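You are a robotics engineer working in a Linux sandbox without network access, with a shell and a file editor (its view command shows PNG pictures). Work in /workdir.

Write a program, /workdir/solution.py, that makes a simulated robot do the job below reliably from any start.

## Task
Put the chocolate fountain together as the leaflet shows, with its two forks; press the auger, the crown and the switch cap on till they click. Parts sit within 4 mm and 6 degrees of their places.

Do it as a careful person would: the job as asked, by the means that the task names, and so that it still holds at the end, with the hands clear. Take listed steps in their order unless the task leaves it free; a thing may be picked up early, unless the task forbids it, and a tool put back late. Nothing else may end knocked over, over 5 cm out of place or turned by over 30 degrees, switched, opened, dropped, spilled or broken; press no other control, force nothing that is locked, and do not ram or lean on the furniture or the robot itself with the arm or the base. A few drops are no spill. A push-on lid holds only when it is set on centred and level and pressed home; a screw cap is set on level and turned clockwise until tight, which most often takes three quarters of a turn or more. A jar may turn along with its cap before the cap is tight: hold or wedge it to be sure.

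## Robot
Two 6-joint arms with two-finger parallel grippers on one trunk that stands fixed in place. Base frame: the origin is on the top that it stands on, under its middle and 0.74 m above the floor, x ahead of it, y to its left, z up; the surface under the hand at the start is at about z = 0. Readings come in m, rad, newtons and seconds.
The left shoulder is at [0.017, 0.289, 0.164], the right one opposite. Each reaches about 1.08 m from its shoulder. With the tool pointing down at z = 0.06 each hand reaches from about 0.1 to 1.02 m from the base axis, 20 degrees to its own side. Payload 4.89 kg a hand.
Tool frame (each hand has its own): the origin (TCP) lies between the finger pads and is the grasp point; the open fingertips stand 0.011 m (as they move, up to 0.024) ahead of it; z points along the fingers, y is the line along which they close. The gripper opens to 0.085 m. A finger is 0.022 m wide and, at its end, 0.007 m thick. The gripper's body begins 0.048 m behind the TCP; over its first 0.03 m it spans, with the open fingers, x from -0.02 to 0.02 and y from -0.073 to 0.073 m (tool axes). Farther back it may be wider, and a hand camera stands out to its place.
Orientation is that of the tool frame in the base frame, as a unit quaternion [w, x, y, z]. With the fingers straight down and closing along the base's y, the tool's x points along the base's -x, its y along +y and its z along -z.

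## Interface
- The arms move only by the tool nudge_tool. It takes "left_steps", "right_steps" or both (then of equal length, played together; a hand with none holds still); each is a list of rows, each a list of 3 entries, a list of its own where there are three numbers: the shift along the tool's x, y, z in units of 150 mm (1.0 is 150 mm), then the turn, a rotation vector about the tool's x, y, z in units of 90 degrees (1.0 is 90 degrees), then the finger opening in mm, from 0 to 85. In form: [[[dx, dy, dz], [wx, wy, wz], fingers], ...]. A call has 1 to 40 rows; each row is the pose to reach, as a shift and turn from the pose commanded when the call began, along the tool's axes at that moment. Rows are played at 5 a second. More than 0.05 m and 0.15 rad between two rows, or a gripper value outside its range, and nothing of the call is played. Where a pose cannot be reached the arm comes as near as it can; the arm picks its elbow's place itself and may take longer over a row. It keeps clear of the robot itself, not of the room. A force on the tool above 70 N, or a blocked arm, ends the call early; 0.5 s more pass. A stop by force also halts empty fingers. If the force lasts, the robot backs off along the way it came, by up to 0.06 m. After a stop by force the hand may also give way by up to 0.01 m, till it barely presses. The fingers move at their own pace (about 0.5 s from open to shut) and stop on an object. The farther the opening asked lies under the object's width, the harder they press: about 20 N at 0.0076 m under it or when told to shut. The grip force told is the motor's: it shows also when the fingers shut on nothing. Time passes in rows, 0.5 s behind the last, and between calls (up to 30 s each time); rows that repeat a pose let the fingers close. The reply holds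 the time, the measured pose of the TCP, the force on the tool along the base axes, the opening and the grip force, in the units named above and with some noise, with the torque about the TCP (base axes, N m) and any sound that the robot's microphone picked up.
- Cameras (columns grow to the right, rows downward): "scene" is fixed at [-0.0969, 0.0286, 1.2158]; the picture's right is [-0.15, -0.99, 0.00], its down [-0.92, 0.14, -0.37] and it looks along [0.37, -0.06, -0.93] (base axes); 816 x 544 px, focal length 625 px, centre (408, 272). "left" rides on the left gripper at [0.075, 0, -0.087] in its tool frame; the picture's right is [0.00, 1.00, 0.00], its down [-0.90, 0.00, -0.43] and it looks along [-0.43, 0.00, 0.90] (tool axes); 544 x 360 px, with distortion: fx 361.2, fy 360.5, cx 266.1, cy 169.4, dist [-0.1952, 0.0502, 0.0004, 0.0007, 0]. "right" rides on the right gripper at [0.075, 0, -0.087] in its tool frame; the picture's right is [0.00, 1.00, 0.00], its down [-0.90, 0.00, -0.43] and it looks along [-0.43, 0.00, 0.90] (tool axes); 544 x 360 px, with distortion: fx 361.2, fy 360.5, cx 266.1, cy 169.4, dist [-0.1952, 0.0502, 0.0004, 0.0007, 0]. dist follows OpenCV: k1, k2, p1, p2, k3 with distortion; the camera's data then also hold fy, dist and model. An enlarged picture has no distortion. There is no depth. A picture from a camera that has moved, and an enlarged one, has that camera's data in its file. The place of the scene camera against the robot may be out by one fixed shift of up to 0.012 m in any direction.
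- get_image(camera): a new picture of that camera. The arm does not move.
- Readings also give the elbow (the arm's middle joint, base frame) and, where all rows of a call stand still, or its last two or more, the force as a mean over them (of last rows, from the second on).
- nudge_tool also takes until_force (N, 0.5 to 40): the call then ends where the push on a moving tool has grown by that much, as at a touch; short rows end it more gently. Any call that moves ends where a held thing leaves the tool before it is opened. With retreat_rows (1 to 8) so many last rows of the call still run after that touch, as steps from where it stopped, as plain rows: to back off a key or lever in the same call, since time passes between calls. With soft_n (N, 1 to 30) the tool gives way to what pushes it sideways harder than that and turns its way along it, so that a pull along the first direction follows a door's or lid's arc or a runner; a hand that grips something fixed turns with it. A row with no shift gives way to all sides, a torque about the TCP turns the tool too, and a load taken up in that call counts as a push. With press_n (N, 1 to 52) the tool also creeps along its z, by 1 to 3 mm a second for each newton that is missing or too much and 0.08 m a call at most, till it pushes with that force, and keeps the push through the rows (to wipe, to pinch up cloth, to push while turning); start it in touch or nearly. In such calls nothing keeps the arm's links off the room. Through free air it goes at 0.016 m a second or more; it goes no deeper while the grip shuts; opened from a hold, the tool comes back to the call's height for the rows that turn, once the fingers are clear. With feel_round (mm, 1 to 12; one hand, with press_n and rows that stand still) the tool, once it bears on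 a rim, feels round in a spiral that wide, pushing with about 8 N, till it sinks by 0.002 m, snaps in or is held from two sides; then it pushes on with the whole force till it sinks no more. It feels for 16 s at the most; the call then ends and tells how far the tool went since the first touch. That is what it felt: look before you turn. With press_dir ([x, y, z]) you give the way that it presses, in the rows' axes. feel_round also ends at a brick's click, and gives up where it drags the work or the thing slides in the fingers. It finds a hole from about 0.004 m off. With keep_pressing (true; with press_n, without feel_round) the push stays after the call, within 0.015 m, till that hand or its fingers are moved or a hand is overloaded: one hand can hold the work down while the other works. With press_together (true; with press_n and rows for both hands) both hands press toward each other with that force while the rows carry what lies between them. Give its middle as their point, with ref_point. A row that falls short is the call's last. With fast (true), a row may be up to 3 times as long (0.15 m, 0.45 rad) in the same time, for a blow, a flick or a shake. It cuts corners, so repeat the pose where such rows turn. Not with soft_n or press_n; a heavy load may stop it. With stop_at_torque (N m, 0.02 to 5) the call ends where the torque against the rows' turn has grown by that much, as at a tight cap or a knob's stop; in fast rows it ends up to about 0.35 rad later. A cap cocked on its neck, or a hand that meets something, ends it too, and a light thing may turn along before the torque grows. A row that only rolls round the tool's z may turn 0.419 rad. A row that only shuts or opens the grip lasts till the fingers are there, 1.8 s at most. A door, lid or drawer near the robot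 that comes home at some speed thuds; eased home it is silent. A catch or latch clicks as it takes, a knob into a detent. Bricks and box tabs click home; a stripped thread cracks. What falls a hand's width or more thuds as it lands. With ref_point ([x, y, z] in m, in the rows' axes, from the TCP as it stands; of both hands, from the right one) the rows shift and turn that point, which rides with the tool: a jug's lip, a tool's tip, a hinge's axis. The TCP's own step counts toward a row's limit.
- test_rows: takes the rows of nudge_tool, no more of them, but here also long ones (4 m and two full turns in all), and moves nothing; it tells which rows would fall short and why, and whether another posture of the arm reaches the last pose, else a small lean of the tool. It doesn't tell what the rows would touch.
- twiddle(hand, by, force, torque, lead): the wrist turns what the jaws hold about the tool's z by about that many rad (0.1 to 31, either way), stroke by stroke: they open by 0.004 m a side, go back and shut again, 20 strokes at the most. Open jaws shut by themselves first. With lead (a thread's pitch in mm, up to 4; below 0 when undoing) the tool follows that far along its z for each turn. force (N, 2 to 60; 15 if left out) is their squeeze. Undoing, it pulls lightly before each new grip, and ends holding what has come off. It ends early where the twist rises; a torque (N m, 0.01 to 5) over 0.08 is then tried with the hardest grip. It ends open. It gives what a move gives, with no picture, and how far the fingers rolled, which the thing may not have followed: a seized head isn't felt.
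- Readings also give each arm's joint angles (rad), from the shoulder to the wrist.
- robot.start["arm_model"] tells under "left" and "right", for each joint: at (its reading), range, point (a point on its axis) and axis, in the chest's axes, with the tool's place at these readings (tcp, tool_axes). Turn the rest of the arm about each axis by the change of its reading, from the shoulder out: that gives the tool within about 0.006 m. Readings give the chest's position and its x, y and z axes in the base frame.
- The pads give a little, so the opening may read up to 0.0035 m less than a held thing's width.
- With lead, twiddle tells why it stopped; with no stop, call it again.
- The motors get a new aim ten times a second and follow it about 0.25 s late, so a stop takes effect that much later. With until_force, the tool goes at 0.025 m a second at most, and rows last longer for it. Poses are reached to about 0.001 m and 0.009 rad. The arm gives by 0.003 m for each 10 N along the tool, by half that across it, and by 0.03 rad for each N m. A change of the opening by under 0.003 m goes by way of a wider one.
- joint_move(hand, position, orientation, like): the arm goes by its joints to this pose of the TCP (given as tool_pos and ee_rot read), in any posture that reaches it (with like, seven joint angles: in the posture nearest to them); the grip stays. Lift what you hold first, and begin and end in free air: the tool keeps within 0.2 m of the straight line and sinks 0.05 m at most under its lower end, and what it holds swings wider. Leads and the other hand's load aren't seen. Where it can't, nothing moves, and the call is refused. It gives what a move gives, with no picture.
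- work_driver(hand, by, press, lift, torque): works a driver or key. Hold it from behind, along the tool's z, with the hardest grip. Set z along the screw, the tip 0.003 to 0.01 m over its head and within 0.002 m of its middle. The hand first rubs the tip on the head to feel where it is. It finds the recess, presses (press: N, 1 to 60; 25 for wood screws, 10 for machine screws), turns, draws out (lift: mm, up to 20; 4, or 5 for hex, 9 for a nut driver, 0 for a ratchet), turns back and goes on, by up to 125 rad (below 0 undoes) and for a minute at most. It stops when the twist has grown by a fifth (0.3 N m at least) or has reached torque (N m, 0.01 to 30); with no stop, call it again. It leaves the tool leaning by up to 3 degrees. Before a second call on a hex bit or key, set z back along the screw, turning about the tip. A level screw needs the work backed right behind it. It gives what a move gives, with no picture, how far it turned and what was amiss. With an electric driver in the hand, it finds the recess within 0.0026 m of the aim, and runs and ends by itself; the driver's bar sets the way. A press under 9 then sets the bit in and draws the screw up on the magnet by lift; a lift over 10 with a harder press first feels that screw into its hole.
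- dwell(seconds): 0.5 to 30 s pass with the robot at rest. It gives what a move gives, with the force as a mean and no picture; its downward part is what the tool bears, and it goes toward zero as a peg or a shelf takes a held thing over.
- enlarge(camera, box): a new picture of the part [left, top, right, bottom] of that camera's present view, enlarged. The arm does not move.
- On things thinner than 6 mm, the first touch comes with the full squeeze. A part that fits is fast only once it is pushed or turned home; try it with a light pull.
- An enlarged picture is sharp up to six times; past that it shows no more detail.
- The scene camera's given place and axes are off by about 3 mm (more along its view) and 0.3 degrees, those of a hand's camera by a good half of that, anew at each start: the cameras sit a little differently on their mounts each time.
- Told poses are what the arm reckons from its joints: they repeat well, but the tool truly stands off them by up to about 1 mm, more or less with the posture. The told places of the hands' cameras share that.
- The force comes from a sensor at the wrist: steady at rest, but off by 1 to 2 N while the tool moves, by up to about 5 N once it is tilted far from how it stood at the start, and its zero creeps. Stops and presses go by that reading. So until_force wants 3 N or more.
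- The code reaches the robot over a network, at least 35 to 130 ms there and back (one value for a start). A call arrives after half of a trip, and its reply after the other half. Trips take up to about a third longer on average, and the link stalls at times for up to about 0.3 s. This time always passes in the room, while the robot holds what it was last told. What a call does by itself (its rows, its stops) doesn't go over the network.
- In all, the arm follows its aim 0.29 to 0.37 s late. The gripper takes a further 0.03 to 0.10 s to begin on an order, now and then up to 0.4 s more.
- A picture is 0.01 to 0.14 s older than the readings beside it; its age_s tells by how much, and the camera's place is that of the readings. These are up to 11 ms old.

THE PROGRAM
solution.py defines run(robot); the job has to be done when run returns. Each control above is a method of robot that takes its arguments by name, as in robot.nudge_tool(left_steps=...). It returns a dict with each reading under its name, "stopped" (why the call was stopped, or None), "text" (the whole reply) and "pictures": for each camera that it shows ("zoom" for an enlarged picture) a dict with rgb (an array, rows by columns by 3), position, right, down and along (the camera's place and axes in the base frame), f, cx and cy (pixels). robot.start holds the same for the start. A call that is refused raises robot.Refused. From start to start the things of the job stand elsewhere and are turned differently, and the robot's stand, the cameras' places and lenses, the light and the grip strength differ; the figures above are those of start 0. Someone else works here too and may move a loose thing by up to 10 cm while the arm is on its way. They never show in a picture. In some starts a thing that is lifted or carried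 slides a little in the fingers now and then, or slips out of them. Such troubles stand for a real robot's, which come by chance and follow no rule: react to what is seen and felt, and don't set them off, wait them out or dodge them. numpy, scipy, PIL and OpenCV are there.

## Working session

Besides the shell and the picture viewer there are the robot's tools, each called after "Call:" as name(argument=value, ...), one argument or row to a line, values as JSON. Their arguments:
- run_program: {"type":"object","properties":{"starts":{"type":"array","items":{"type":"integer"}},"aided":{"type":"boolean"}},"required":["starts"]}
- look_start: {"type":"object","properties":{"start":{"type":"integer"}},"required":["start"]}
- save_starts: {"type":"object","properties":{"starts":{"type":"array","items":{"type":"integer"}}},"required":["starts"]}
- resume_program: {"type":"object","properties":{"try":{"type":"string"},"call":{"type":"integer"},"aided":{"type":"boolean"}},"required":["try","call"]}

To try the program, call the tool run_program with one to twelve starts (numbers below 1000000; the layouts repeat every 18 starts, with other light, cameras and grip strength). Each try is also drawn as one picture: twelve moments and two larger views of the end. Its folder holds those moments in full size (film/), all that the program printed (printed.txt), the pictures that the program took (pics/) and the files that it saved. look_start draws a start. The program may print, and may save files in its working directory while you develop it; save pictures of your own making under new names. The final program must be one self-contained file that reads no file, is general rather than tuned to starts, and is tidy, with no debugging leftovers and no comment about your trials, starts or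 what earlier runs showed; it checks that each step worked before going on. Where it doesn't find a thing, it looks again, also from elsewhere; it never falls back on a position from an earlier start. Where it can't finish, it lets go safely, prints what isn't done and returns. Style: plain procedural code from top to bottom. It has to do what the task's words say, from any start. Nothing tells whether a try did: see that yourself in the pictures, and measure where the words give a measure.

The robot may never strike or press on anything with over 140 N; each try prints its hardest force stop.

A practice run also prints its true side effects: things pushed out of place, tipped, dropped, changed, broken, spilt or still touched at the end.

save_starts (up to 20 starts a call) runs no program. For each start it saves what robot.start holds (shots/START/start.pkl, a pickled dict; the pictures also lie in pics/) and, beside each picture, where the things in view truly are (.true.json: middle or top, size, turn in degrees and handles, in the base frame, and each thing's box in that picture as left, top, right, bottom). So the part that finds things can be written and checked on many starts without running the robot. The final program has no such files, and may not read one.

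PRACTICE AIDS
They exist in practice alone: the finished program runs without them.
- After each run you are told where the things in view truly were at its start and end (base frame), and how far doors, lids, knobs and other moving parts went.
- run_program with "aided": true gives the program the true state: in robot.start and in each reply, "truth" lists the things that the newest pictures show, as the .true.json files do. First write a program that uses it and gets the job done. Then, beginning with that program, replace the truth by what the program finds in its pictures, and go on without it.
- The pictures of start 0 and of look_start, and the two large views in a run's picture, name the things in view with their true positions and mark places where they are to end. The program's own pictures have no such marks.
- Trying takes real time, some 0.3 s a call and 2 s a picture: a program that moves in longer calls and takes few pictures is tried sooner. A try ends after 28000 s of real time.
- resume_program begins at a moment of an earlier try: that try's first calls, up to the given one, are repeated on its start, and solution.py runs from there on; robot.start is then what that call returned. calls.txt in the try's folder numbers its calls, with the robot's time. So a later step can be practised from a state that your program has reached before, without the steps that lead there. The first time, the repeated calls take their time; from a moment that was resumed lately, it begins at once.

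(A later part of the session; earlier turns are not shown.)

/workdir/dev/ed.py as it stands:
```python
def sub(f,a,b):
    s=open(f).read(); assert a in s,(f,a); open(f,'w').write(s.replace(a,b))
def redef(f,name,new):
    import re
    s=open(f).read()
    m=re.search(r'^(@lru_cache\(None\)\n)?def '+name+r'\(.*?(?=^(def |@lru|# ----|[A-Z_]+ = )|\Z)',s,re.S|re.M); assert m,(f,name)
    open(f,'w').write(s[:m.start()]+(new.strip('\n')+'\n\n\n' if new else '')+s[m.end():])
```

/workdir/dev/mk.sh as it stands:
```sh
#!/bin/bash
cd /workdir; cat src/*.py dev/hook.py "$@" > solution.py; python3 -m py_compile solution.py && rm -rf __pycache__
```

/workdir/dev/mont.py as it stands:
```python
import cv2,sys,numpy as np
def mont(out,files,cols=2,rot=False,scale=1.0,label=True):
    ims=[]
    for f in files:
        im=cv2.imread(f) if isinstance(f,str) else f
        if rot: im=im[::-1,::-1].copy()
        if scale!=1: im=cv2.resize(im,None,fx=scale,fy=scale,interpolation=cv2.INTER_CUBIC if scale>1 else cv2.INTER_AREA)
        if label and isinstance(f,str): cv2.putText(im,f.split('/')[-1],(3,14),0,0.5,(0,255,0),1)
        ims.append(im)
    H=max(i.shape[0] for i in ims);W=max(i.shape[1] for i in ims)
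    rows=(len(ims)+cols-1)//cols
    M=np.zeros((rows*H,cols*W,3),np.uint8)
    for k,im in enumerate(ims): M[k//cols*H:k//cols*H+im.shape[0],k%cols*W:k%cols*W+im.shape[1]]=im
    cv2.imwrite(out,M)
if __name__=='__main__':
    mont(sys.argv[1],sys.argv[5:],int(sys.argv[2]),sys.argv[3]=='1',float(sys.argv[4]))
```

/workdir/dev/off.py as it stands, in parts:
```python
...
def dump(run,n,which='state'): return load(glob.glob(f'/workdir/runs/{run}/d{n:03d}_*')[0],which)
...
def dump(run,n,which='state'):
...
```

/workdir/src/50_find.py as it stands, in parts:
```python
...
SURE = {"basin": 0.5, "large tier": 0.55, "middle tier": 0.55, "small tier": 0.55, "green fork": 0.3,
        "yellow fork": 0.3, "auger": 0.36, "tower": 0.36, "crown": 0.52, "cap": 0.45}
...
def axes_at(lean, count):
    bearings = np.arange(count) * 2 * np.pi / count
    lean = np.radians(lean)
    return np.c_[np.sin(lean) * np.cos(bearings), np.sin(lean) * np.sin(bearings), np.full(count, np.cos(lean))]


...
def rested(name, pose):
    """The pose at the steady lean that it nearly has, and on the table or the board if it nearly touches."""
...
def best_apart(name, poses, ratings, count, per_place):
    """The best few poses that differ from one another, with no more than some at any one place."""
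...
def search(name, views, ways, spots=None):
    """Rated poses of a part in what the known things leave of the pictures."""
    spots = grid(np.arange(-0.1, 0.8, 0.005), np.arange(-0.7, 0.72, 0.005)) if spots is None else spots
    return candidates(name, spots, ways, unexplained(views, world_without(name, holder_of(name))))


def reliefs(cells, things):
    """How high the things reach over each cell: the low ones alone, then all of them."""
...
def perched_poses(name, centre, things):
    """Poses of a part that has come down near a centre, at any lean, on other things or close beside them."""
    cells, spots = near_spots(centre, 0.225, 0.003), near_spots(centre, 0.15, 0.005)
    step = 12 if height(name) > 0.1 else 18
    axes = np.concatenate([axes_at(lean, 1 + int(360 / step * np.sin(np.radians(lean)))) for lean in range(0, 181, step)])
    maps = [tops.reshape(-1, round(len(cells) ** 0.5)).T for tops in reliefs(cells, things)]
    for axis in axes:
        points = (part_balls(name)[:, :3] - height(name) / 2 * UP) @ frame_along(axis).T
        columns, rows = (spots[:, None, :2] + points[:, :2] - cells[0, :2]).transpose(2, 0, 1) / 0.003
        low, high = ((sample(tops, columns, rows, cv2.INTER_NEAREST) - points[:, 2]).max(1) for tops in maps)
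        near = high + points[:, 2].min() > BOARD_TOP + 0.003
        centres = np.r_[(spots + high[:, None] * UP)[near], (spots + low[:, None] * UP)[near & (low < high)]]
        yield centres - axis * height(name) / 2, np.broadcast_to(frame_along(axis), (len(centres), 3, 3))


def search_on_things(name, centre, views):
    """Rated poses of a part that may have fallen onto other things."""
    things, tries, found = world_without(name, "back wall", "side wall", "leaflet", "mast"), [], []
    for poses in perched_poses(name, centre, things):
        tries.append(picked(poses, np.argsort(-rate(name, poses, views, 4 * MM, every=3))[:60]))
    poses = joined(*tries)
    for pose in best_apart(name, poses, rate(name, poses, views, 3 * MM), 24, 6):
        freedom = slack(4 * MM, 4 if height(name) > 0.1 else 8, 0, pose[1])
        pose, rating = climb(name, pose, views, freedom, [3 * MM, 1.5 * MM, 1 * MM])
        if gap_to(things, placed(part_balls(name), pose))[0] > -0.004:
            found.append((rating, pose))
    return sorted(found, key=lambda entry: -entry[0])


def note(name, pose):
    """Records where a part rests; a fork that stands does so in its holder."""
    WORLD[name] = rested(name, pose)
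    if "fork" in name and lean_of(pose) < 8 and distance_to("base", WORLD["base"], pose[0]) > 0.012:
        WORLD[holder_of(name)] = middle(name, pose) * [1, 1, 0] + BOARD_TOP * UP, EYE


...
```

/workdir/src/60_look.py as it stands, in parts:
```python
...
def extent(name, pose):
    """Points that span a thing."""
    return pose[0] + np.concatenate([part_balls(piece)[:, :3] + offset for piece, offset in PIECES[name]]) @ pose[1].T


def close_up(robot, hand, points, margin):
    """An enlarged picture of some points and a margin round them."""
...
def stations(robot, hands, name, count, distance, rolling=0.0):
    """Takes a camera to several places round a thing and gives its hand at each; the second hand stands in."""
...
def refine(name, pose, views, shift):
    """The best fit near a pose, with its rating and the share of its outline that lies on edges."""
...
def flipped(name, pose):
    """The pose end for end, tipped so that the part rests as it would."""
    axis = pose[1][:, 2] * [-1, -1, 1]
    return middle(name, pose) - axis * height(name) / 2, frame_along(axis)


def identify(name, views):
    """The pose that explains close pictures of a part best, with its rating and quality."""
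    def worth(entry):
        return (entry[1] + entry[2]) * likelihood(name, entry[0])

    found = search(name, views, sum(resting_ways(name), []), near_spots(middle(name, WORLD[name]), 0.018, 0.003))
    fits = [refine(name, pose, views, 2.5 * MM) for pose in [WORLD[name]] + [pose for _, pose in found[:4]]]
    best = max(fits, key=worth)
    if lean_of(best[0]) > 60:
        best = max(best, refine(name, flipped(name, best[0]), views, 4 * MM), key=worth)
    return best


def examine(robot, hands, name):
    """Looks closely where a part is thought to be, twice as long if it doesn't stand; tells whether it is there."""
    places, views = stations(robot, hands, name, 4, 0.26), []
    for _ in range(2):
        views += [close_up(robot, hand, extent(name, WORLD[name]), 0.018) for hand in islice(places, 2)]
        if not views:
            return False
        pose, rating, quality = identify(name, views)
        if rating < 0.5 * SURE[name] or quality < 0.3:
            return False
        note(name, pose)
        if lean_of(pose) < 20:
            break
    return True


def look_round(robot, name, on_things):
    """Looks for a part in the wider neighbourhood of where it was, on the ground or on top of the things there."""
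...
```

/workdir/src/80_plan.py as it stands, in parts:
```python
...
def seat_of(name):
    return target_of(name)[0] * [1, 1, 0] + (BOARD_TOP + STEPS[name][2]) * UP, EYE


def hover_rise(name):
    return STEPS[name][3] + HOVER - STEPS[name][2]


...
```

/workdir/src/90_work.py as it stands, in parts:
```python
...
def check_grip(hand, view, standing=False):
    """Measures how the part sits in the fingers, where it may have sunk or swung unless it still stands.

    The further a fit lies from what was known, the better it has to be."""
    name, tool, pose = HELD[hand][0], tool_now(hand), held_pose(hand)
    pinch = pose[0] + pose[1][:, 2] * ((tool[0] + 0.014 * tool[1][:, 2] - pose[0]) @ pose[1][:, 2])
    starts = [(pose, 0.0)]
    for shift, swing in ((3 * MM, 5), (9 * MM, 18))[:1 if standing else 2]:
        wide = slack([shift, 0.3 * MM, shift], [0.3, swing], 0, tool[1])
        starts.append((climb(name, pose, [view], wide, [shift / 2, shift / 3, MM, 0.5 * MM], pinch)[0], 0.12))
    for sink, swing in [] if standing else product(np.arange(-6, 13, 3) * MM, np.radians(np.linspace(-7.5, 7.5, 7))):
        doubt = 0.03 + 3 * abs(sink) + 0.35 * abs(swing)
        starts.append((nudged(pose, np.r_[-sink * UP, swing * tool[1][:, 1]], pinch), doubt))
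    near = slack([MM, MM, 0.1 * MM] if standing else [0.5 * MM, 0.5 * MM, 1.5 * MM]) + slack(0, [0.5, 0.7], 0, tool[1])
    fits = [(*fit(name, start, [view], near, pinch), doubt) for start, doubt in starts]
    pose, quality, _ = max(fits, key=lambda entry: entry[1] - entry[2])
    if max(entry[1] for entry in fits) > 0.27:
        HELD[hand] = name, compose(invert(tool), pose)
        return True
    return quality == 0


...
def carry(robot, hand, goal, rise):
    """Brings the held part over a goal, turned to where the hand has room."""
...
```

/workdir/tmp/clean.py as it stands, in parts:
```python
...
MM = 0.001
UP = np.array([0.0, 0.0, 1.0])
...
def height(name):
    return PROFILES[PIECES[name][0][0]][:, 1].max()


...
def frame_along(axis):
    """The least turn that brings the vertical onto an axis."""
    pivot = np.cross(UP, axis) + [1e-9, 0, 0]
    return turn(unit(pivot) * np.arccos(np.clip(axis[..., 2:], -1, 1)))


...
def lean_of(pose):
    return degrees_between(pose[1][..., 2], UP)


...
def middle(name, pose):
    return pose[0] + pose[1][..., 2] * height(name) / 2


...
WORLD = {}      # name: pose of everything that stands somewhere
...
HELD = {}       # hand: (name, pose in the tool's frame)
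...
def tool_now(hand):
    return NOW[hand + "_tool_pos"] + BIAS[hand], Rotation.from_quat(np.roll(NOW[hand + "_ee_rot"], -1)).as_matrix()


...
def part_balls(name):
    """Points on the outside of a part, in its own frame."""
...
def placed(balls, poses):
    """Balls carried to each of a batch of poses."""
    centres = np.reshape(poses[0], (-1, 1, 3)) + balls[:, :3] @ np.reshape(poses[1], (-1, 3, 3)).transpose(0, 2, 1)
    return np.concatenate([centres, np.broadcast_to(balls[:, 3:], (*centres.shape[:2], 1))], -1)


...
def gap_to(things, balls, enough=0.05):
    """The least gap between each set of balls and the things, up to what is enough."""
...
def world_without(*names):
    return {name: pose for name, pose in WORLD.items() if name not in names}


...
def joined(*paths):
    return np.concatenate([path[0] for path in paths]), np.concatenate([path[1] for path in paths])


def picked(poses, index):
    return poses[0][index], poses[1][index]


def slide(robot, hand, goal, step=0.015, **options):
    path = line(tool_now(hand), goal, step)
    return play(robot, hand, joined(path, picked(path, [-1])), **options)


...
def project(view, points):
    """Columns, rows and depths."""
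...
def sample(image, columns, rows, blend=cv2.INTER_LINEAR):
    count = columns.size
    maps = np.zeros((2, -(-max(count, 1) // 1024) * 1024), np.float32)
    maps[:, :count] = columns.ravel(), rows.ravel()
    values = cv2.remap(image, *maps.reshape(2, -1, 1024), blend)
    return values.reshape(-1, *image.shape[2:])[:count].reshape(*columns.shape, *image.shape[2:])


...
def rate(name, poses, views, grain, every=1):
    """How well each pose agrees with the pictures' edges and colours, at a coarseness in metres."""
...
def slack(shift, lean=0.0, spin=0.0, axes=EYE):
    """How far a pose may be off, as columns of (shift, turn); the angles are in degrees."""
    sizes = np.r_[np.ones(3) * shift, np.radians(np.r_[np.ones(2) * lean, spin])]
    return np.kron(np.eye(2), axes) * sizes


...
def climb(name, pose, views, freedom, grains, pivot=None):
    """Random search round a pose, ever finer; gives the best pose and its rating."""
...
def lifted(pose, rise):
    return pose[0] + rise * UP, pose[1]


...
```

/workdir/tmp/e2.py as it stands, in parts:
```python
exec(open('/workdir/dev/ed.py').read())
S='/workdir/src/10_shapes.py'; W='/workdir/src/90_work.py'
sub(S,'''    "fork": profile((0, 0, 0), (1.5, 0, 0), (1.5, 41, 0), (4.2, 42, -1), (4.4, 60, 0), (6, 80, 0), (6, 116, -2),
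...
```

```bash
cd /workdir && export OMP_NUM_THREADS=1 OPENBLAS_NUM_THREADS=1 && cat > tmp/c1.py <<'E'
exec(open('/workdir/dev/off.py').read())
ims=[]
for run,n in (('023_start0',11),('023_start0',30),('023_start29',11),('023_start2',12)):
    d=dump(run,n); print(run,n,d['args'],WORLD['cap'][0],lean_of(WORLD['cap']))
    pose=WORLD['cap']
    for v in d['views']:
        top=middle('cap',pose)+UP*height('cap')/2
        vals=[]
        for r in (0.5,1.5,2.5,4,6,8,10):
            ring=top+axes_at(90,12)*r*MM
            vals.append(np.median(sample(v['log'],*project(v,ring)[:2]).mean(-1)))
        print('  ',np.round(vals,2))
        ims.append(cv2.resize((255*(v['rgb'][...,::-1]/255.)**0.6).astype(np.uint8),(360,240)))
while len(ims)%4: ims.append(ims[0]*0)
cv2.imwrite('tmp/c1.png',np.vstack([np.hstack(ims[i:i+4]) for i in range(0,len(ims),4)]))
E
python3 tmp/c1.py; cat dev/ed.py; cat dev/mc.py; cat dev/drop2.py dev/only.py
```

```text
023_start0 11 ['cap'] [0.4528 0.0559 0.015 ] 0.0
   [2.42 2.5  2.59 3.62 3.72 3.72 3.72]
   [2.41 2.47 2.75 3.63 4.09 4.08 4.09]
023_start0 30 ['cap'] [0.1619 0.2191 0.015 ] 0.0
   [2.62 2.7  2.91 3.5  3.85 3.84 3.85]
   [2.43 2.42 2.65 3.52 4.53 4.52 4.52]
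023_start29 11 ['cap'] [0.4204 0.0319 0.015 ] 0.0
   [3.99 3.99 3.99 3.98 3.99 3.97 3.96]
   [3.97 3.98 3.96 3.97 3.96 3.96 3.91]
023_start2 12 ['cap'] [0.3978 0.0834 0.0289] 0.38075696299366774
   [4.41 4.41 4.37 4.34 4.32 4.3  4.2 ]
   [4.32 4.31 4.3  4.29 4.26 4.23 4.13]
   [3.98 3.97 3.97 3.97 3.98 3.99 4.  ]
   [4.01 4.01 4.01 4.   4.01 4.01 4.03]
def sub(f,a,b):
    s=open(f).read(); assert a in s,(f,a); open(f,'w').write(s.replace(a,b))
def redef(f,name,new):
    import re
    s=open(f).read()
    m=re.search(r'^(@lru_cache\(None\)\n)?def '+name+r'\(.*?(?=^(def |@lru|# ----|[A-Z_]+ = )|\Z)',s,re.S|re.M); assert m,(f,name)
    open(f,'w').write(s[:m.start()]+(new.strip('\n')+'\n\n\n' if new else '')+s[m.end():])
exec(open('/workdir/dev/t2.py').read().split("if __name__")[0])
def tipped(name,spot,rng):
    """rests on the board's edge and the table"""
    d=(spot-WORLD['board'][0])[:2]; k=np.argmax(abs(d)-BOARD_HALF); out=np.r_[np.sign(d)*np.eye(2)[k],0]
    g={n:WORLD[n] for n in ('table','board')}; best=None
    P=PROFILES[name][:,:2]; a=np.linspace(0,6.28,60); 
    foot=P[P[:,1]<0.001][:,0].max()
    pts=np.concatenate([np.c_[r*np.cos(a),r*np.sin(a),z+0*a,0*a] for r,z in P])
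    for lean in np.arange(0,45,1.):
        ax=out*np.sin(np.radians(lean))+UP*np.cos(np.radians(lean)); pose=(spot*[1,1,0]+0.06*UP-ax*height(name)/2,frame_along(ax))
        W=placed(pts,pose)[0,:,:3]; drop=(W[:,2]-BOARD_TOP*(past_edge(W)<0)).min()
        if best is None or drop>best[0]+1e-5: best=drop,lifted(pose,-drop)
    return best[1]
def scenario(kind,name,seed):
    rng=np.random.default_rng(seed)
    while True:
        s=int(rng.integers(18)); true_world(s); B=WORLD['board'][0]
        for n in list(STEPS)[:list(STEPS).index(name)]: WORLD[n]=seat_of(n); MOUNTED.append(n)
        old=middle(name,WORLD.pop(name))
        for _ in range(50):
            if kind in('dropped','fell'):
                way=unit((seat_of(name)[0]-old)*[1,1,0]); spot=old+way*rng.uniform(0,0.1)+rng.normal(0,0.035,3)*[1,1,0]
                l=np.radians(steady_leans(name)[1] if kind=='fell' else 0); a=rng.uniform(0,6.28)
                pose=picked(resting_poses(name,spot[None],np.array([np.sin(l)*np.cos(a),np.sin(l)*np.sin(a),np.cos(l)])),0)
            elif kind=='moved':
                a=rng.uniform(0,6.28); spot=old+rng.uniform(0.05,0.1)*np.array([np.cos(a),np.sin(a),0])
                if abs(past_edge(spot))<radius(name)*0.7: continue
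                pose=picked(resting_poses(name,spot[None],UP),0)
            else:
                spot=B+rng.uniform([-0.35,-0.55,0],[0.35,0.55,0]); e=past_edge(spot)
                if kind=='edge':
                    if not 0<e<0.8*radius(name): continue
                    pose=tipped(name,spot,rng)
                else:
                    if not 0<e<(0.17 if name=='tower' else 0.07): continue
                    lean=steady_leans(name)[1 if kind=='lying' else 2]; a=rng.uniform(0,6.28); l=np.radians(lean)
                    pose=picked(resting_poses(name,spot[None],np.array([np.sin(l)*np.cos(a),np.sin(l)*np.sin(a),np.cos(l)])),0)
            if spot[1]<-0.44 or min(np.linalg.norm((spot-f)[:2]) for f in ARM_FOOT.values())<0.09+half_size(name): continue
            balls=placed(part_balls(name),pose)
            if gap_to({n:WORLD[n] for n in ('table','board')},balls)[0]<-0.0012: continue
            if gap_to(world_without('table','board'),balls)[0]<(0.002 if kind in('lying','dropped','fell') else 0.017): continue
            WORLD[name]=pose; return s
if __name__=='__main__':
  for arg in sys.argv[1:]:
    kind,name,a,b=arg.split(':'); name=name.replace('_',' '); bad=0; t0=time.time()
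    for seed in range(int(a),int(b)):
        s=scenario(kind,name,seed); p=WORLD[name]; where='%s ax %s edge %.0f'%((middle(name,p)*1000).round().astype(int).tolist(),p[1][:,2].round(2).tolist(),past_edge(middle(name,p))*1000)
        o,ok=solve(name); bad+=not ok
        if os.environ.get('V'): print(seed,where,o,flush=True)
        if not ok or o.count('->')>1: print(kind,name,seed,'L%d'%s,where,o,flush=True)
    print('==',kind,name,'failed',bad,'of',int(b)-int(a),'%.0fs'%(time.time()-t0),flush=True)

# ===== development: lets parts go on purpose near the fountain, to practise the recovery =====
_ORDER = list(STEPS)
_DROPS = []
_RNG = []
_ONLY = []
_run1 = run
def run(robot):
    seed = int(np.asarray(robot.start['pictures']['scene']['rgb'], np.int64).sum()) % 100003
    _RNG.append(np.random.default_rng(seed))
    first = int(_RNG[0].integers(0, 9))
    _DROPS.extend(n for n in _ORDER[first:] if _RNG[0].uniform() < 0.7 or n == _ORDER[first])
    if _ONLY: _DROPS[:] = _ONLY
    _log('DROPS', _DROPS)
    _run1(robot)
_play0 = play
_CARRY = []
_carry0 = carry
def carry(robot, hand, goal, rise):
    _CARRY.append(np.linalg.norm(goal[0] - seat_of(HELD[hand][0])[0]) < 0.001)
    try: return _carry0(robot, hand, goal, rise)
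    finally: _CARRY.pop()
def play(robot, hand, poses, **options):
    if _CARRY and _CARRY[-1] and hand in HELD and HELD[hand][0] in _DROPS:
        name = HELD[hand][0]; _DROPS.remove(name)
        mids = middle(name, compose(poses, HELD[hand][1]))
        d = np.linalg.norm((mids - seat_of(name)[0])[:, :2], axis=1)
        want = _RNG[0].uniform(0.02, 0.06) if name == 'cap' or 'fork' in name else _RNG[0].uniform(0.02, 0.09)
        k = min(max(int(np.argmax(d < want)) - 1, 0), len(d) - 1)
        rows = rows_to(hand, picked(poses, slice(0, min(k + 2, 38))))
        rows += [list(rows[-1]), list(rows[-1])]
        for r in rows[k:]: r[2] = min(NOW[hand + '_opening'] * 1000 + 12, 85)
        _log('INJECTED DROP', name, (mids[k] * 1000).round(), 'd %.0f' % (d[k] * 1000))
        nudge(robot, hand, rows); slide(robot, hand, lifted(tool_now(hand), 0.02)); set_fingers(robot, hand, ASKED[hand])
        return 'dropped'
    return _play0(robot, hand, poses, **options)
_TN = {'basin': 'fountain basin', 'tower': 'fountain tower', 'crown': 'fountain crown', 'cap': 'switch cap', 'green fork': 'dipping fork', 'yellow fork': 'dipping fork'}
_TRUTH = {}
_whole0 = whole_view
def whole_view(robot, hand):
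    r = robot.get_image(camera=hand)
    t = r.get('truth') or []
    if isinstance(t, dict): t = t.get('things', [x for v in t.values() for x in (v['things'] if isinstance(v, dict) else v)])
    for x in t: _TRUTH.setdefault(x['name'], []).append(x)
    return view_from(hand, r['pictures'][hand])
_look0 = look_round
def look_round(robot, name, on_things):
    _TRUTH.clear(); _look0(robot, name, on_things)
    _log('TRUTH', name, {(tuple(x['centre']), x.get('tilt')) for x in _TRUTH.get(_TN.get(name, name), [])})
_locate0 = locate
SURVEY_SHIFTS = SURVEY_SHIFTS
_LOST = []
def locate(robot, name):
    global SURVEY_SHIFTS
    keep = SURVEY_SHIFTS; SURVEY_SHIFTS = keep[:2]
    try: return _locate0(robot, name)
    finally: SURVEY_SHIFTS = keep
class _Enough(Exception): pass
_next0 = next_plan
_TRIES = []
def next_plan(name):
    _TRIES.append(name)
    if _TRIES.count(name) > 5: raise _Enough()
    return _next0(name)
_put0 = put_on
def put_on(robot, name):
    try: return _put0(robot, name)
    except _Enough: _log('GAVE UP', name); return False
_ONLY[:] = ['cap', 'basin', 'auger', 'tower']
_put1 = put_on
def put_on(robot, name):
    return name != 'large tier' and _put1(robot, name)
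_run2 = run
def run(robot):
    seed = int(np.asarray(robot.start['pictures']['scene']['rgb'], np.int64).sum()) % 4
    if seed: _ONLY.remove('basin')
    if seed == 3: _ONLY.remove('cap')
    _run2(robot)
```

View /workdir/tmp/c1.png

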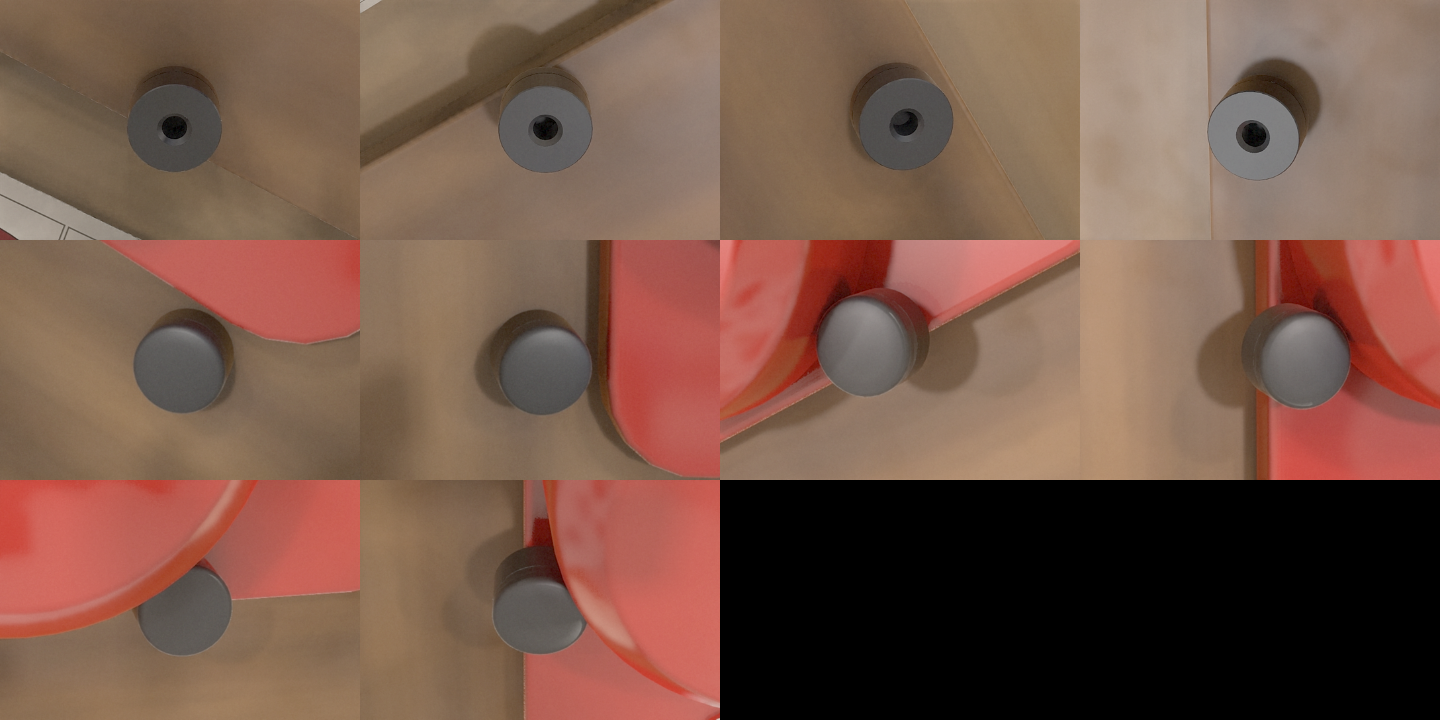

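```bash
cd /workdir && export OMP_NUM_THREADS=1 OPENBLAS_NUM_THREADS=1 && cat > tmp/e.py <<'E'
exec(open('/workdir/dev/ed.py').read())
f='/workdir/src/60_look.py'
redef(f,'flipped','''
def with_axis(name, pose, axis):
    """The pose turned about the part's middle till it has this axis."""
    return middle(name, pose) - axis * height(name) / 2, frame_along(axis)


def shows_hole(cap, views):
    """Whether the cap's upper face has the dark hole of its underside."""
    rings = middle("cap", cap) + height("cap") / 2 * UP + axes_at(90, 12) * [[[1.5 * MM]], [[8 * MM]]]
    shown = [np.median(sample(view["log"], *project(view, rings)[:2]), (1, 2)) for view in views]
    return np.median(np.diff(shown)) > 0.5
''')
sub(f,'''        best = max(best, refine(name, flipped(name, best[0]), views, 4 * MM), key=worth)
    return best
''','''        end_for_end = with_axis(name, best[0], best[0][1][:, 2] * [-1, -1, 1])
        best = max(best, refine(name, end_for_end, views, 4 * MM), key=worth)
    axis = best[0][1][:, 2]
    if name == "cap" and abs(axis[2]) > 0.9 and shows_hole(best[0], views) != (axis[2] < 0):
        best = refine(name, with_axis(name, best[0], -axis), views, 1.5 * MM)
    return best
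''')
E
python3 tmp/e.py; cat > tmp/c2.py <<'E'
exec(open('/workdir/dev/off.py').read())
for run,n in (('023_start0',11),('023_start0',30),('023_start29',11),('023_start2',12)):
    d=dump(run,n); pose,r,q=identify('cap',d['views']); print(run,n,middle('cap',pose),lean_of(pose),r,q, rested('cap',pose)[0], lean_of(rested('cap',pose)))
E
python3 tmp/c2.py; V=1 timeout 500 python3 dev/mc.py upside:cap:0:4
```

```text
023_start0 11 [0.4528 0.056  0.0225] 178.91676891273997 0.566477240966772 0.7652177536389001 [0.4528 0.056  0.032 ] 180.0
023_start0 30 [0.1619 0.2191 0.0225] 179.1773269747695 0.5526787660100635 0.7605662676232776 [0.1619 0.2191 0.032 ] 180.0
023_start29 11 [0.4204 0.0319 0.0231] 1.7572564938427886 0.5830808908559703 0.8536116756855342 [0.4204 0.0319 0.015 ] 0.0
023_start2 12 [0.3978 0.0833 0.0373] 0.4067581601383376 0.40887263718807204 0.8037540666471243 [0.3978 0.0834 0.0288] 0.4067581601383376
0 [343, 468, 9] ax [0.0, 0.0, -1.0] edge 58 capp l -3.0 t-120(12s) ->[473, 0] l90; capp r -1.6 t60(38s)
1 [452, 378, 8] ax [-0.0, -0.0, -1.0] edge 18 cap NONE(1s)
upside cap 1 L8 [452, 378, 8] ax [-0.0, -0.0, -1.0] edge 18 cap NONE(1s)
2 [397, -345, 8] ax [-0.0, -0.0, -1.0] edge 15 capp r -2.9 t-120(10s) ->[473, 0] l90; capp r -1.7 t90(39s) ->[353, 240] l90; capp r -1.4 t60(36s)
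upside cap 2 L15 [397, -345, 8] ax [-0.0, -0.0, -1.0] edge 15 capp r -2.9 t-120(10s) ->[473, 0] l90; capp r -1.7 t90(39s) ->[353, 240] l90; capp r -1.4 t60(36s)
3 [119, 321, 8] ax [0.0, -0.0, -1.0] edge 24 cap NONE(0s)
upside cap 3 L14 [119, 321, 8] ax [0.0, -0.0, -1.0] edge 24 cap NONE(0s)
== upside cap failed 2 of 4 137s
```

```bash
cd /workdir && cat > tmp/s1.py <<'E'
import glob,re,collections
S=collections.defaultdict(list)
for f in sorted(glob.glob('runs/0[12]*/log.txt')):
    if int(f[5:8])<16: continue
    L=open(f).read().split('\n')
    for i,l in enumerate(L):
        m=re.search(r'examine #(\d+) \w+ (.*?) (True|False) mid .*?: (.*)',l)
        if not m or m[3]!='True': continue
        fits=[(float(a),float(b),int(c)) for a,b,c in re.findall(r'r(-?[\d.]+) q([\d.]+) t(\d+)',m[4])]
        if not fits: continue
        # the last five or six belong to the last identify
        b=max(fits[-6:],key=lambda x:x[0]+x[1]); a=max(fits[:6],key=lambda x:x[0]+x[1])
        nxt=next((x for x in L[i+1:] if ' take #' in x or ' examine #' in x),'')
        ok=' take #' in nxt and ' True ' in nxt
        S[m[2]].append((round(min(a[0]+a[1],b[0]+b[1]),2),b,ok,f[5:-8],m[1]))
for k,v in S.items():
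    v.sort(); print(k,len(v))
    for x in v[:7]: print('   ',x)
E
python3 tmp/s1.py
```

```text
cap 88
    (1.11, (0.46, 0.79, 0), True, '023_start2', '12')
    (1.14, (0.43, 0.71, 87), True, '017_start102', '4')
    (1.14, (0.44, 0.7, 87), True, '016_start84', '4')
    (1.17, (0.4, 0.77, 2), False, '016_start85', '4')
    (1.17, (0.44, 0.78, 88), True, '016_start87', '9')
    (1.19, (0.44, 0.75, 88), True, '020_start120', '4')
    (1.2, (0.44, 0.81, 85), True, '016_start87', '4')
basin 66
    (1.24, (0.73, 0.51, 0), True, '016_start86', '11')
    (1.29, (0.7, 0.59, 0), True, '016_start82', '11')
    (1.3, (0.69, 0.61, 0), True, '016_start83', '11')
    (1.37, (0.71, 0.66, 0), True, '016_start88', '11')
    (1.37, (0.75, 0.62, 0), True, '016_start91', '11')
    (1.38, (0.69, 0.69, 0), True, '016_start90', '11')
    (1.39, (0.74, 0.65, 0), True, '016_start87', '16')
auger 80
    (0.53, (0.16, 0.37, 90), False, '023_start35', '40')
    (0.57, (0.24, 0.33, 2), False, '023_start34', '30')
    (0.62, (0.26, 0.36, 6), False, '023_start34', '34')
    (0.64, (0.31, 0.33, 89), False, '023_start2', '51')
    (0.66, (0.31, 0.35, 89), False, '023_start2', '54')
    (0.66, (0.32, 0.34, 90), False, '023_start2', '58')
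    (0.66, (0.32, 0.35, 90), False, '023_start2', '56')
tower 87
    (0.93, (0.48, 0.48, 96), True, '016_start82', '25')
    (0.96, (0.43, 0.6, 95), False, '017_start95', '30')
    (0.97, (0.37, 0.6, 95), False, '020_start131', '25')
    (0.98, (0.41, 0.57, 0), True, '016_start81', '25')
    (0.98, (0.42, 0.56, 0), True, '016_start89', '25')
    (1.01, (0.51, 0.61, 95), True, '020_start118', '25')
    (1.02, (0.38, 0.65, 95), True, '020_start131', '28')
large tier 60
    (0.99, (0.36, 0.63, 1), False, '019_start108', '43')
    (1.11, (0.39, 0.72, 0), False, '019_start115', '43')
    (1.2, (0.4, 0.8, 0), False, '019_start113', '54')
    (1.43, (0.73, 0.7, 0), True, '016_start85', '39')
    (1.45, (0.72, 0.73, 0), True, '022_start7', '32')
    (1.47, (0.68, 0.79, 11), True, '019_start113', '45')
    (1.49, (0.68, 0.81, 7), True, '021_start0', '44')
middle tier 89
    (0.99, (0.34, 0.65, 0), False, '019_start108', '51')
    (1.0, (0.34, 0.66, 0), False, '019_start113', '62')
    (1.01, (0.35, 0.66, 0), False, '019_start115', '51')
    (1.41, (0.68, 0.73, 0), True, '017_start102', '51')
    (1.42, (0.75, 0.71, 180), False, '021_start29', '56')
    (1.44, (0.72, 0.72, 0), True, '016_start85', '46')
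    (1.44, (0.75, 0.71, 180), False, '021_start29', '46')
small tier 56
    (0.74, (0.35, 0.39, 1), False, '019_start108', '59')
    (0.91, (0.37, 0.54, 0), False, '019_start115', '59')
    (0.96, (0.4, 0.56, 0), False, '019_start113', '70')
    (1.07, (0.48, 0.59, 96), True, '021_start1', '77')
    (1.13, (0.53, 0.6, 95), False, '021_start1', '69')
    (1.28, (0.58, 0.7, 0), True, '022_start26', '46')
    (1.28, (0.59, 0.69, 0), True, '021_start26', '46')
crown 62
    (0.81, (0.43, 0.72, 75), True, '016_start81', '63')
    (1.04, (0.42, 0.65, 74), True, '020_start117', '53')
    (1.06, (0.4, 0.68, 74), True, '016_start81', '58')
    (1.07, (0.39, 0.69, 76), True, '021_start7', '73')
    (1.11, (0.4, 0.73, 74), True, '021_start1', '98')
    (1.13, (0.46, 0.67, 75), True, '021_start7', '79')
    (1.15, (0.47, 0.68, 74), True, '020_start117', '58')
green fork 136
    (0.51, (0.19, 0.32, 145), False, '021_start1', '112')
    (0.55, (0.18, 0.37, 163), False, '021_start0', '88')
    (0.56, (0.17, 0.39, 154), False, '021_start0', '103')
    (0.58, (0.21, 0.37, 153), False, '021_start0', '100')
    (0.59, (0.2, 0.39, 154), False, '021_start0', '97')
    (0.6, (0.18, 0.42, 162), False, '021_start1', '142')
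    (0.6, (0.21, 0.39, 166), False, '021_start1', '145')
yellow fork 89
    (1.2, (0.52, 0.68, 2), True, '016_start86', '67')
    (1.21, (0.45, 0.76, 1), True, '019_start113', '87')
    (1.21, (0.48, 0.73, 1), True, '017_start104', '67')
    (1.21, (0.51, 0.7, 88), False, '022_start1', '106')
    (1.22, (0.52, 0.7, 88), False, '022_start1', '99')
    (1.22, (0.53, 0.69, 88), False, '022_start1', '92')
    (1.23, (0.53, 0.7, 88), False, '022_start1', '103')
```

```bash
cd /workdir && export OMP_NUM_THREADS=1 OPENBLAS_NUM_THREADS=1 && cat > tmp/e.py <<'E'
exec(open('/workdir/dev/ed.py').read())
f='/workdir/src/60_look.py'
redef(f,'examine','''
def examine(robot, hands, name):
    """Looks closely where a part is thought to be, twice as long unless it plainly stands; tells whether it is there."""
    places, views = stations(robot, hands, name, 4, 0.26), []
    for _ in range(2):
        views += [close_up(robot, hand, extent(name, WORLD[name]), 0.018) for hand in islice(places, 2)]
        if not views:
            return False
        pose, rating, quality = identify(name, views)
        if rating < 0.5 * SURE[name] or quality < 0.3:
            return False
        note(name, pose)
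        believed = rating + quality > 0.72
        if believed and lean_of(pose) < 20:
            break
    return believed
'''.replace('Looks closely where a part is thought to be, twice as long unless it plainly stands; tells whether it is there.','Looks closely where a part is thought to be, longer unless it plainly stands; tells whether it is there.'))
f='/workdir/src/90_work.py'
sub(f,'''    name = HELD[hand][0]
    for _ in range(6):
        if not carry(robot, hand, seat_of(name), hover_rise(name)):
            return False
''','''    name, misses = HELD[hand][0], 0
    for _ in range(6):
        if misses == 3 or not carry(robot, hand, seat_of(name), hover_rise(name)):
            return False
''')
sub(f,'''                return True
            slide(robot, hand, lifted(tool_now(hand), seat[0][2]''','''                return True
            misses += 1
            slide(robot, hand, lifted(tool_now(hand), seat[0][2]''')
E
python3 tmp/e.py; grep -h -A1 "look_round" runs/02[23]_*/log.txt | cut -c1-330 | head -80; grep -l look_round runs/02[123]_*/log.txt
```

```text
 328  632  look_round #66 green fork ['0.55 [ 244.  -117.6   22.4] t92.4', '0.49 [ 244.6 -120.    20.9] t88.4', '0.29 [ 229.4 -109.7   21.8] t84.8', '0.28 [209.2 -99.2  21.5] t90.2'] (4s)
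 328  632  TRUTH green fork {((0.379, -0.29, 0.075), 1), ((0.244, -0.119, 0.021), 90)}
--
 405  802  look_round #80 yellow fork ['0.63 [ 353.2 -153.8   20.3] t88.2', '0.40 [ 339.  -116.2   20.6] t93.0', '0.35 [ 347.3 -139.    21.4] t88.4', '0.32 [ 347.7 -136.1   20.9] t91.8'] 
 405  802  TRUTH yellow fork {((0.258, -0.067, 0.089), 1), ((0.353, -0.155, 0.021), 90)}
--
 331  603  look_round #67 green fork [] 
 331  603  TRUTH green fork {((0.32, -0.471, 0.006), 90), ((0.429, -0.29, 0.075), 1)}
--
 497  899  look_round #88 yellow fork ['0.32 [ 540.1 -110.7    4.7] t91.4', '0.31 [ 541.5 -127.3    5.2] t92.7', '0.23 [538.5 -69.    3.5] t89.2', '0.21 [538.3 -74.4   6.5] t93.2'] 
 497  899  TRUTH yellow fork {((0.309, -0.068, 0.089), 0), ((0.541, -0.111, 0.005), 88)}
--
 354  673  look_round #67 green fork ['0.06 [ 187.3 -321.4   60.5] t0.0'] 
 354  673  TRUTH green fork {((0.197, -0.347, 0.021), 105), ((0.429, -0.34, 0.075), 1)}
--
 325  620  look_round #66 green fork ['0.44 [ 181.3 -243.8    8.6] t93.6', '0.34 [ 164.  -232.9   11.4] t90.8', '0.31 [ 144.7 -224.2    5.7] t78.7', '0.31 [ 151.6 -231.1    3.9] t91.9'] 
 325  620  TRUTH green fork {((0.184, -0.24, 0.018), 102), ((0.429, -0.29, 0.075), 1)}
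--
 404  804  look_round #80 yellow fork ['0.65 [ 345.4 -230.3   21.4] t90.0', '0.44 [ 311.5 -251.4   21.6] t92.6', '0.33 [ 327.6 -240.8   19.8] t88.6', '0.24 [ 350.8 -228.1   20.1] t89.6'] 
 404  804  TRUTH yellow fork {((0.31, -0.069, 0.089), 3), ((0.349, -0.231, 0.021), 90)}
--
 110  205  look_round #10 cap ['0.57 [452.6  56.5  24.3] t0.0', '0.55 [451.6  56.1  23.1] t173.4', '0.55 [452.3  56.5  22.9] t180.0', '0.50 [452.4  55.6  22.9] t172.0'] 
 110  205  TRUTH cap {((0.452, 0.055, 0.024), 180)}
--
 116  203  look_round #11 cap ['0.31 [422.5 136.1  26.3] t91.9', '0.30 [422.5 135.6  27.7] t87.5', '0.28 [425.8 137.8  24.3] t0.0', '0.27 [427.8 138.2  30.5] t59.4'] 
 116  203  TRUTH cap {((0.422, 0.137, 0.028), 87)}
--
 320  606  look_round #45 auger ['0.06 [499.5 -19.5  23.6] t87.4', '0.05 [500.5 -11.1  26.1] t89.2', '0.04 [422.    5.1  26.1] t89.3', '0.03 [504.1 209.7  26.3] t89.3'] 
 320  606  TRUTH auger {((0.388, -0.037, 0.092), 0)}
--
 404  734  look_round #52 auger ['0.54 [389.2 -37.8  90.7] t0.1', '0.26 [345.   67.8 132.5] t145.3', '0.25 [321.2  63.5 116.9] t132.5', '0.24 [306.2  60.4 103.1] t124.2'] (26s)
 404  734  TRUTH auger {((0.388, -0.037, 0.092), 0)}
--
 477  876  look_round #66 tower ['0.08 [497.   26.2  81. ] t180.0', '0.06 [175.2 109.6  20.5] t96.7', '0.05 [457.9  -5.   36.4] t96.7', '0.05 [172.7  91.7  18. ] t95.5'] 
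 477  876  TRUTH tower {((0.355, 0.071, 0.163), 18)}
--
 563 1012  look_round #74 tower ['0.58 [355.8  70.2 162.1] t18.5', '0.52 [355.3  73.6 163.2] t20.6', '0.45 [350.9  76.5 163.5] t20.6', '0.36 [359.8  79.9 167.3] t27.6'] (33s)
 563 1012  TRUTH tower {((0.355, 0.071, 0.163), 18)}
--
 106  201  look_round #10 cap ['0.14 [324.  229.7  30.5] t88.6', '0.11 [323.6 231.   31.3] t95.1', '0.11 [332.  243.6  28.4] t78.6', '0.09 [317.5 225.2  30.4] t53.6'] 
 106  201  TRUTH cap {((0.399, 0.083, 0.038), 0)}
--
 194  342  look_round #25 basin ['0.72 [261.4 276.1  32. ] t0.0', '0.58 [262.7 277.9  57.6] t174.7', '0.56 [262.9 276.6  55.5] t177.3', '0.55 [263.1 278.   56.9] t175.6'] (5s)
 194  342  TRUTH basin {((0.263, 0.276, 0.032), 0)}
--
 261  454  look_round #39 auger ['0.05 [197.8 -84.8  77.1] t0.0', '0.04 [ 179.3 -120.3   10.7] t89.5', '0.04 [513.8 192.9  26.3] t91.7', '0.04 [194.  -34.9  10.9] t91.3'] 
 261  454  TRUTH auger {((0.388, -0.034, 0.092), 0)}
--
 341  580  look_round #46 auger ['0.27 [353.2 -37.4  80.5] t144.3', '0.25 [345.6  71.5 126.9] t147.7', '0.24 [321.1  64.6 117.3] t131.7', '0.23 [356.4 -42.5  69.6] t56.9'] (25s)
 341  580  TRUTH auger {((0.388, -0.034, 0.092), 0)}
--
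 107  225  look_round #10 cap ['0.55 [421.   31.8  22.1] t0.0', '0.44 [420.7  32.   21.4] t180.0', '0.42 [420.9  31.4  22.2] t36.7', '0.37 [422.7  33.2  24.5] t48.7'] 
 107  225  TRUTH cap {((0.421, 0.032, 0.024), 0)}
--
 257  491  look_round #88 auger ['0.06 [ 528.7 -275.     9.5] t90.1', '0.05 [ 529.6 -274.8    9.3] t90.9', '0.03 [ 242.5 -290.6   27.4] t90.3', '0.03 [ 205.7 -164.    26.5] t90.7'] 
 257  491  TRUTH auger {((0.394, -0.127, 0.092), 1)}
--
 345  644  look_round #96 auger ['0.52 [ 393.6 -127.5   90.5] t0.9', '0.23 [336.8  10.3  63.6] t120.6', '0.23 [343.9  21.9  45.8] t96.9', '0.23 [328.2 -21.4 105. ] t87.3'] (26s)
 345  644  TRUTH auger {((0.394, -0.127, 0.092), 1)}
--
 424  801  look_round #110 tower ['0.20 [424.5 120.2  43.1] t93.5', '0.19 [425.7 116.   38.2] t94.9', '0.17 [420.4 120.   34.4] t90.2', '0.14 [370.7 101.   37.3] t94.6'] 
 424  801  TRUTH tower {((0.422, 0.122, 0.052), 76)}
--
 506  947  look_round #116 tower ['0.43 [421.5 121.1  51.8] t77.9', '0.29 [419.7 120.5  50.6] t95.1', '0.27 [427.7 119.6  43.7] t85.2', '0.26 [429.4 118.2  55.8] t99.6'] (28s)
 506  947  TRUTH tower {((0.422, 0.122, 0.052), 76)}
--
 159  281  look_round #24 auger ['0.05 [528.6 -88.1  12.5] t91.0', '0.05 [421.    4.5  27.1] t90.2', '0.04 [484.1 -92.   26.3] t89.6', '0.04 [529.4 -87.   12.6] t90.2'] 
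 159  281  TRUTH auger {((0.389, -0.037, 0.092), 0)}
--
 245  413  look_round #32 auger ['0.52 [388.7 -38.2  91.4] t0.1', '0.29 [344.5  68.7 126.4] t148.2', '0.28 [321.1  62.1 117.8] t131.7', '0.25 [345.   73.2 123.8] t142.4'] (29s)
 245  413  TRUTH auger {((0.389, -0.037, 0.092), 0)}
--
 312  549  look_round #46 tower ['0.20 [530.1 138.5  25.4] t98.3', '0.18 [534.4 162.2  24.6] t96.4', '0.08 [494.3 -97.8  33.8] t96.2', '0.05 [454.2 -67.4  81. ] t180.0'] 
 312  549  TRUTH tower {((0.53, 0.14, 0.025), 99)}
--
  94  188  look_round #8 cap ['0.65 [ 423.5 -176.7   22.2] t0.0', '0.48 [ 423.5 -176.8   21.9] t180.0', '0.43 [ 423.2 -176.4   23. ] t40.3', '0.40 [ 423.8 -178.4   25.3] t57.2'] 
  94  188  TRUTH cap {((0.423, -0.178, 0.024), 0)}
--
 189  340  look_round #29 auger ['0.10 [406.8 -59.8  77.1] t0.0', '0.07 [425.7 -16.7  26.3] t90.4'] 
 189  340  TRUTH auger {((0.398, -0.047, 0.092), 0)}
runs/021_start0/log.txt
runs/021_start1/log.txt
runs/021_start26/log.txt
runs/021_start29/log.txt
runs/021_start3/log.txt
runs/021_start34/log.txt
runs/021_start7/log.txt
runs/021_start8/log.txt
runs/022_start0/log.txt
runs/022_start1/log.txt
runs/022_start26/log.txt
runs/022_start7/log.txt
runs/023_start0/log.txt
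runs/023_start1/log.txt
runs/023_start2/log.txt
runs/023_start29/log.txt
runs/023_start3/log.txt
runs/023_start34/log.txt
runs/023_start35/log.txt
runs/023_start9/log.txt
```

```bash
cd /workdir && export OMP_NUM_THREADS=1 OPENBLAS_NUM_THREADS=1 && cat > tmp/c3.py <<'E'
exec(open('/workdir/dev/off.py').read())
d=dump('023_start2',46,'before'); name='auger'; views=d['views']
centre=middle(name,WORLD[name]); true=np.array([0.388,-0.034,0.092]); print(centre,len(views))
things=world_without(name, "back wall", "side wall", "leaflet", "mast")
poses=next(perched_poses(name,centre,things)); print(len(poses[0]))
mid=middle(name,poses); dist=np.linalg.norm(mid-true,axis=1); near=np.argsort(dist)[:6]
for g,e in ((4,3),(4,2),(4,1),(3,1)):
    r=rate(name,poses,views,g*MM,every=e); rank=(-r).argsort().argsort()
    print(g,e,[( (mid[k]*1000).round().tolist(),round(r[k],2),rank[k]) for k in near], r.max())
E
python3 tmp/c3.py
```

```text
[0.353  0.0138 0.0773] 4
3364
4 3 [([388.0, -36.0, 90.0], np.float64(0.2), np.int64(0)), ([388.0, -31.0, 90.0], np.float64(0.11), np.int64(2)), ([393.0, -36.0, 90.0], np.float64(0.09), np.int64(4)), ([383.0, -36.0, 90.0], np.float64(0.15), np.int64(1)), ([393.0, -31.0, 90.0], np.float64(0.07), np.int64(15)), ([383.0, -31.0, 90.0], np.float64(0.06), np.int64(37))] 0.20065193893270586
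4 2 [([388.0, -36.0, 90.0], np.float64(0.18), np.int64(0)), ([388.0, -31.0, 90.0], np.float64(0.1), np.int64(2)), ([393.0, -36.0, 90.0], np.float64(0.1), np.int64(3)), ([383.0, -36.0, 90.0], np.float64(0.12), np.int64(1)), ([393.0, -31.0, 90.0], np.float64(0.08), np.int64(6)), ([383.0, -31.0, 90.0], np.float64(0.04), np.int64(126))] 0.18340428951882665
4 1 [([388.0, -36.0, 90.0], np.float64(0.19), np.int64(0)), ([388.0, -31.0, 90.0], np.float64(0.11), np.int64(3)), ([393.0, -36.0, 90.0], np.float64(0.11), np.int64(2)), ([383.0, -36.0, 90.0], np.float64(0.13), np.int64(1)), ([393.0, -31.0, 90.0], np.float64(0.08), np.int64(8)), ([383.0, -31.0, 90.0], np.float64(0.05), np.int64(60))] 0.1884475904607085
3 1 [([388.0, -36.0, 90.0], np.float64(0.24), np.int64(0)), ([388.0, -31.0, 90.0], np.float64(0.07), np.int64(11)), ([393.0, -36.0, 90.0], np.float64(0.11), np.int64(2)), ([383.0, -36.0, 90.0], np.float64(0.12), np.int64(1)), ([393.0, -31.0, 90.0], np.float64(0.08), np.int64(5)), ([383.0, -31.0, 90.0], np.float64(0.0), np.int64(773))] 0.23509654857998594
```

```bash
cd /workdir && export OMP_NUM_THREADS=1 OPENBLAS_NUM_THREADS=1 && cat > tmp/e.py <<'E'
exec(open('/workdir/dev/ed.py').read())
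f='/workdir/src/50_find.py'
redef(f,'search_on_things','''
def search_on_things(name, centre, views):
    """Rated poses of a part that may have fallen onto other things; upright ones are always among those tried."""
    things, found = world_without(name, "back wall", "side wall", "leaflet", "mast"), []
    upright, *leaning = [picked(poses, np.argsort(-rate(name, poses, views, 4 * MM, every=3))[:60])
                         for poses in perched_poses(name, centre, things)]
    for poses, count in ((upright, 3), (joined(*leaning), 24)):
        for pose in best_apart(name, poses, rate(name, poses, views, 3 * MM), count, 6):
            freedom = slack(4 * MM, 4 if height(name) > 0.1 else 8, 0, pose[1])
            pose, rating = climb(name, pose, views, freedom, [3 * MM, 1.5 * MM, 1 * MM])
            if gap_to(things, placed(part_balls(name), pose))[0] > -0.004:
                found.append((rating, pose))
    return sorted(found, key=lambda entry: -entry[0])
''')
sub(f,'''    axes = np.concatenate([axes_at(lean, 1 + int(360 / step * np.sin(np.radians(lean)))) for lean in range(0, 181, step)])
    maps = [tops.reshape(-1, round(len(cells) ** 0.5)).T for tops in reliefs(cells, things)]
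    for axis in axes:
''','''    rings = [axes_at(lean, 1 + int(360 / step * np.sin(np.radians(lean)))) for lean in range(0, 181, step)]
    maps = [tops.reshape(-1, round(len(cells) ** 0.5)).T for tops in reliefs(cells, things)]
    for axis in np.concatenate(rings):
''')
E
python3 tmp/e.py; cat > tmp/c3.py <<'E'
exec(open('/workdir/dev/off.py').read())
for run,n in (('023_start2',46),('023_start1',52),('023_start1',74),('023_start3',96),('023_start3',116)):
    try: d=dump(run,n,'before')
    except Exception as e: print(run,n,e); continue
    name=d['args'][0]; views=d['views']; t=time.time()
    f=search_on_things(name,middle(name,WORLD[name]),views)
    print(run,n,name,[(round(a,2),(middle(name,p)*1000).round().tolist(),round(lean_of(p))) for a,p in f[:3]],time.time()-t)
E
python3 tmp/c3.py; awk 'length>120{print FILENAME": "FNR}' src/*.py
```

```text
023_start2 46 auger [(np.float64(0.43), [388.0, -35.0, 91.0], 0), (np.float64(0.26), [354.0, -37.0, 81.0], 145), (np.float64(0.25), [346.0, 72.0, 127.0], 148)] 28.756378412246704
023_start1 52 auger [(np.float64(0.52), [389.0, -38.0, 91.0], 0), (np.float64(0.26), [310.0, -20.0, 72.0], 132), (np.float64(0.25), [345.0, 70.0, 127.0], 148)] 27.43078923225403
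023_start1 74 tower [(np.float64(0.58), [356.0, 71.0, 162.0], 19), (np.float64(0.52), [355.0, 74.0, 163.0], 20), (np.float64(0.37), [358.0, 79.0, 166.0], 26)] 36.49246692657471
023_start3 96 list index out of range
023_start3 116 list index out of range
```

```bash
cd /workdir && dev/mk.sh && cp -r src dev/src_024 && tail -3 solution.py && df -h . | tail -1 && du -sh runs
```

```text
    except Exception:
        _log(_tb.format_exc()); raise
    _log('cpu %.0f s' % _time.process_time())
/dev/vda        252G   16G   66G  20% /
15G	runs
```

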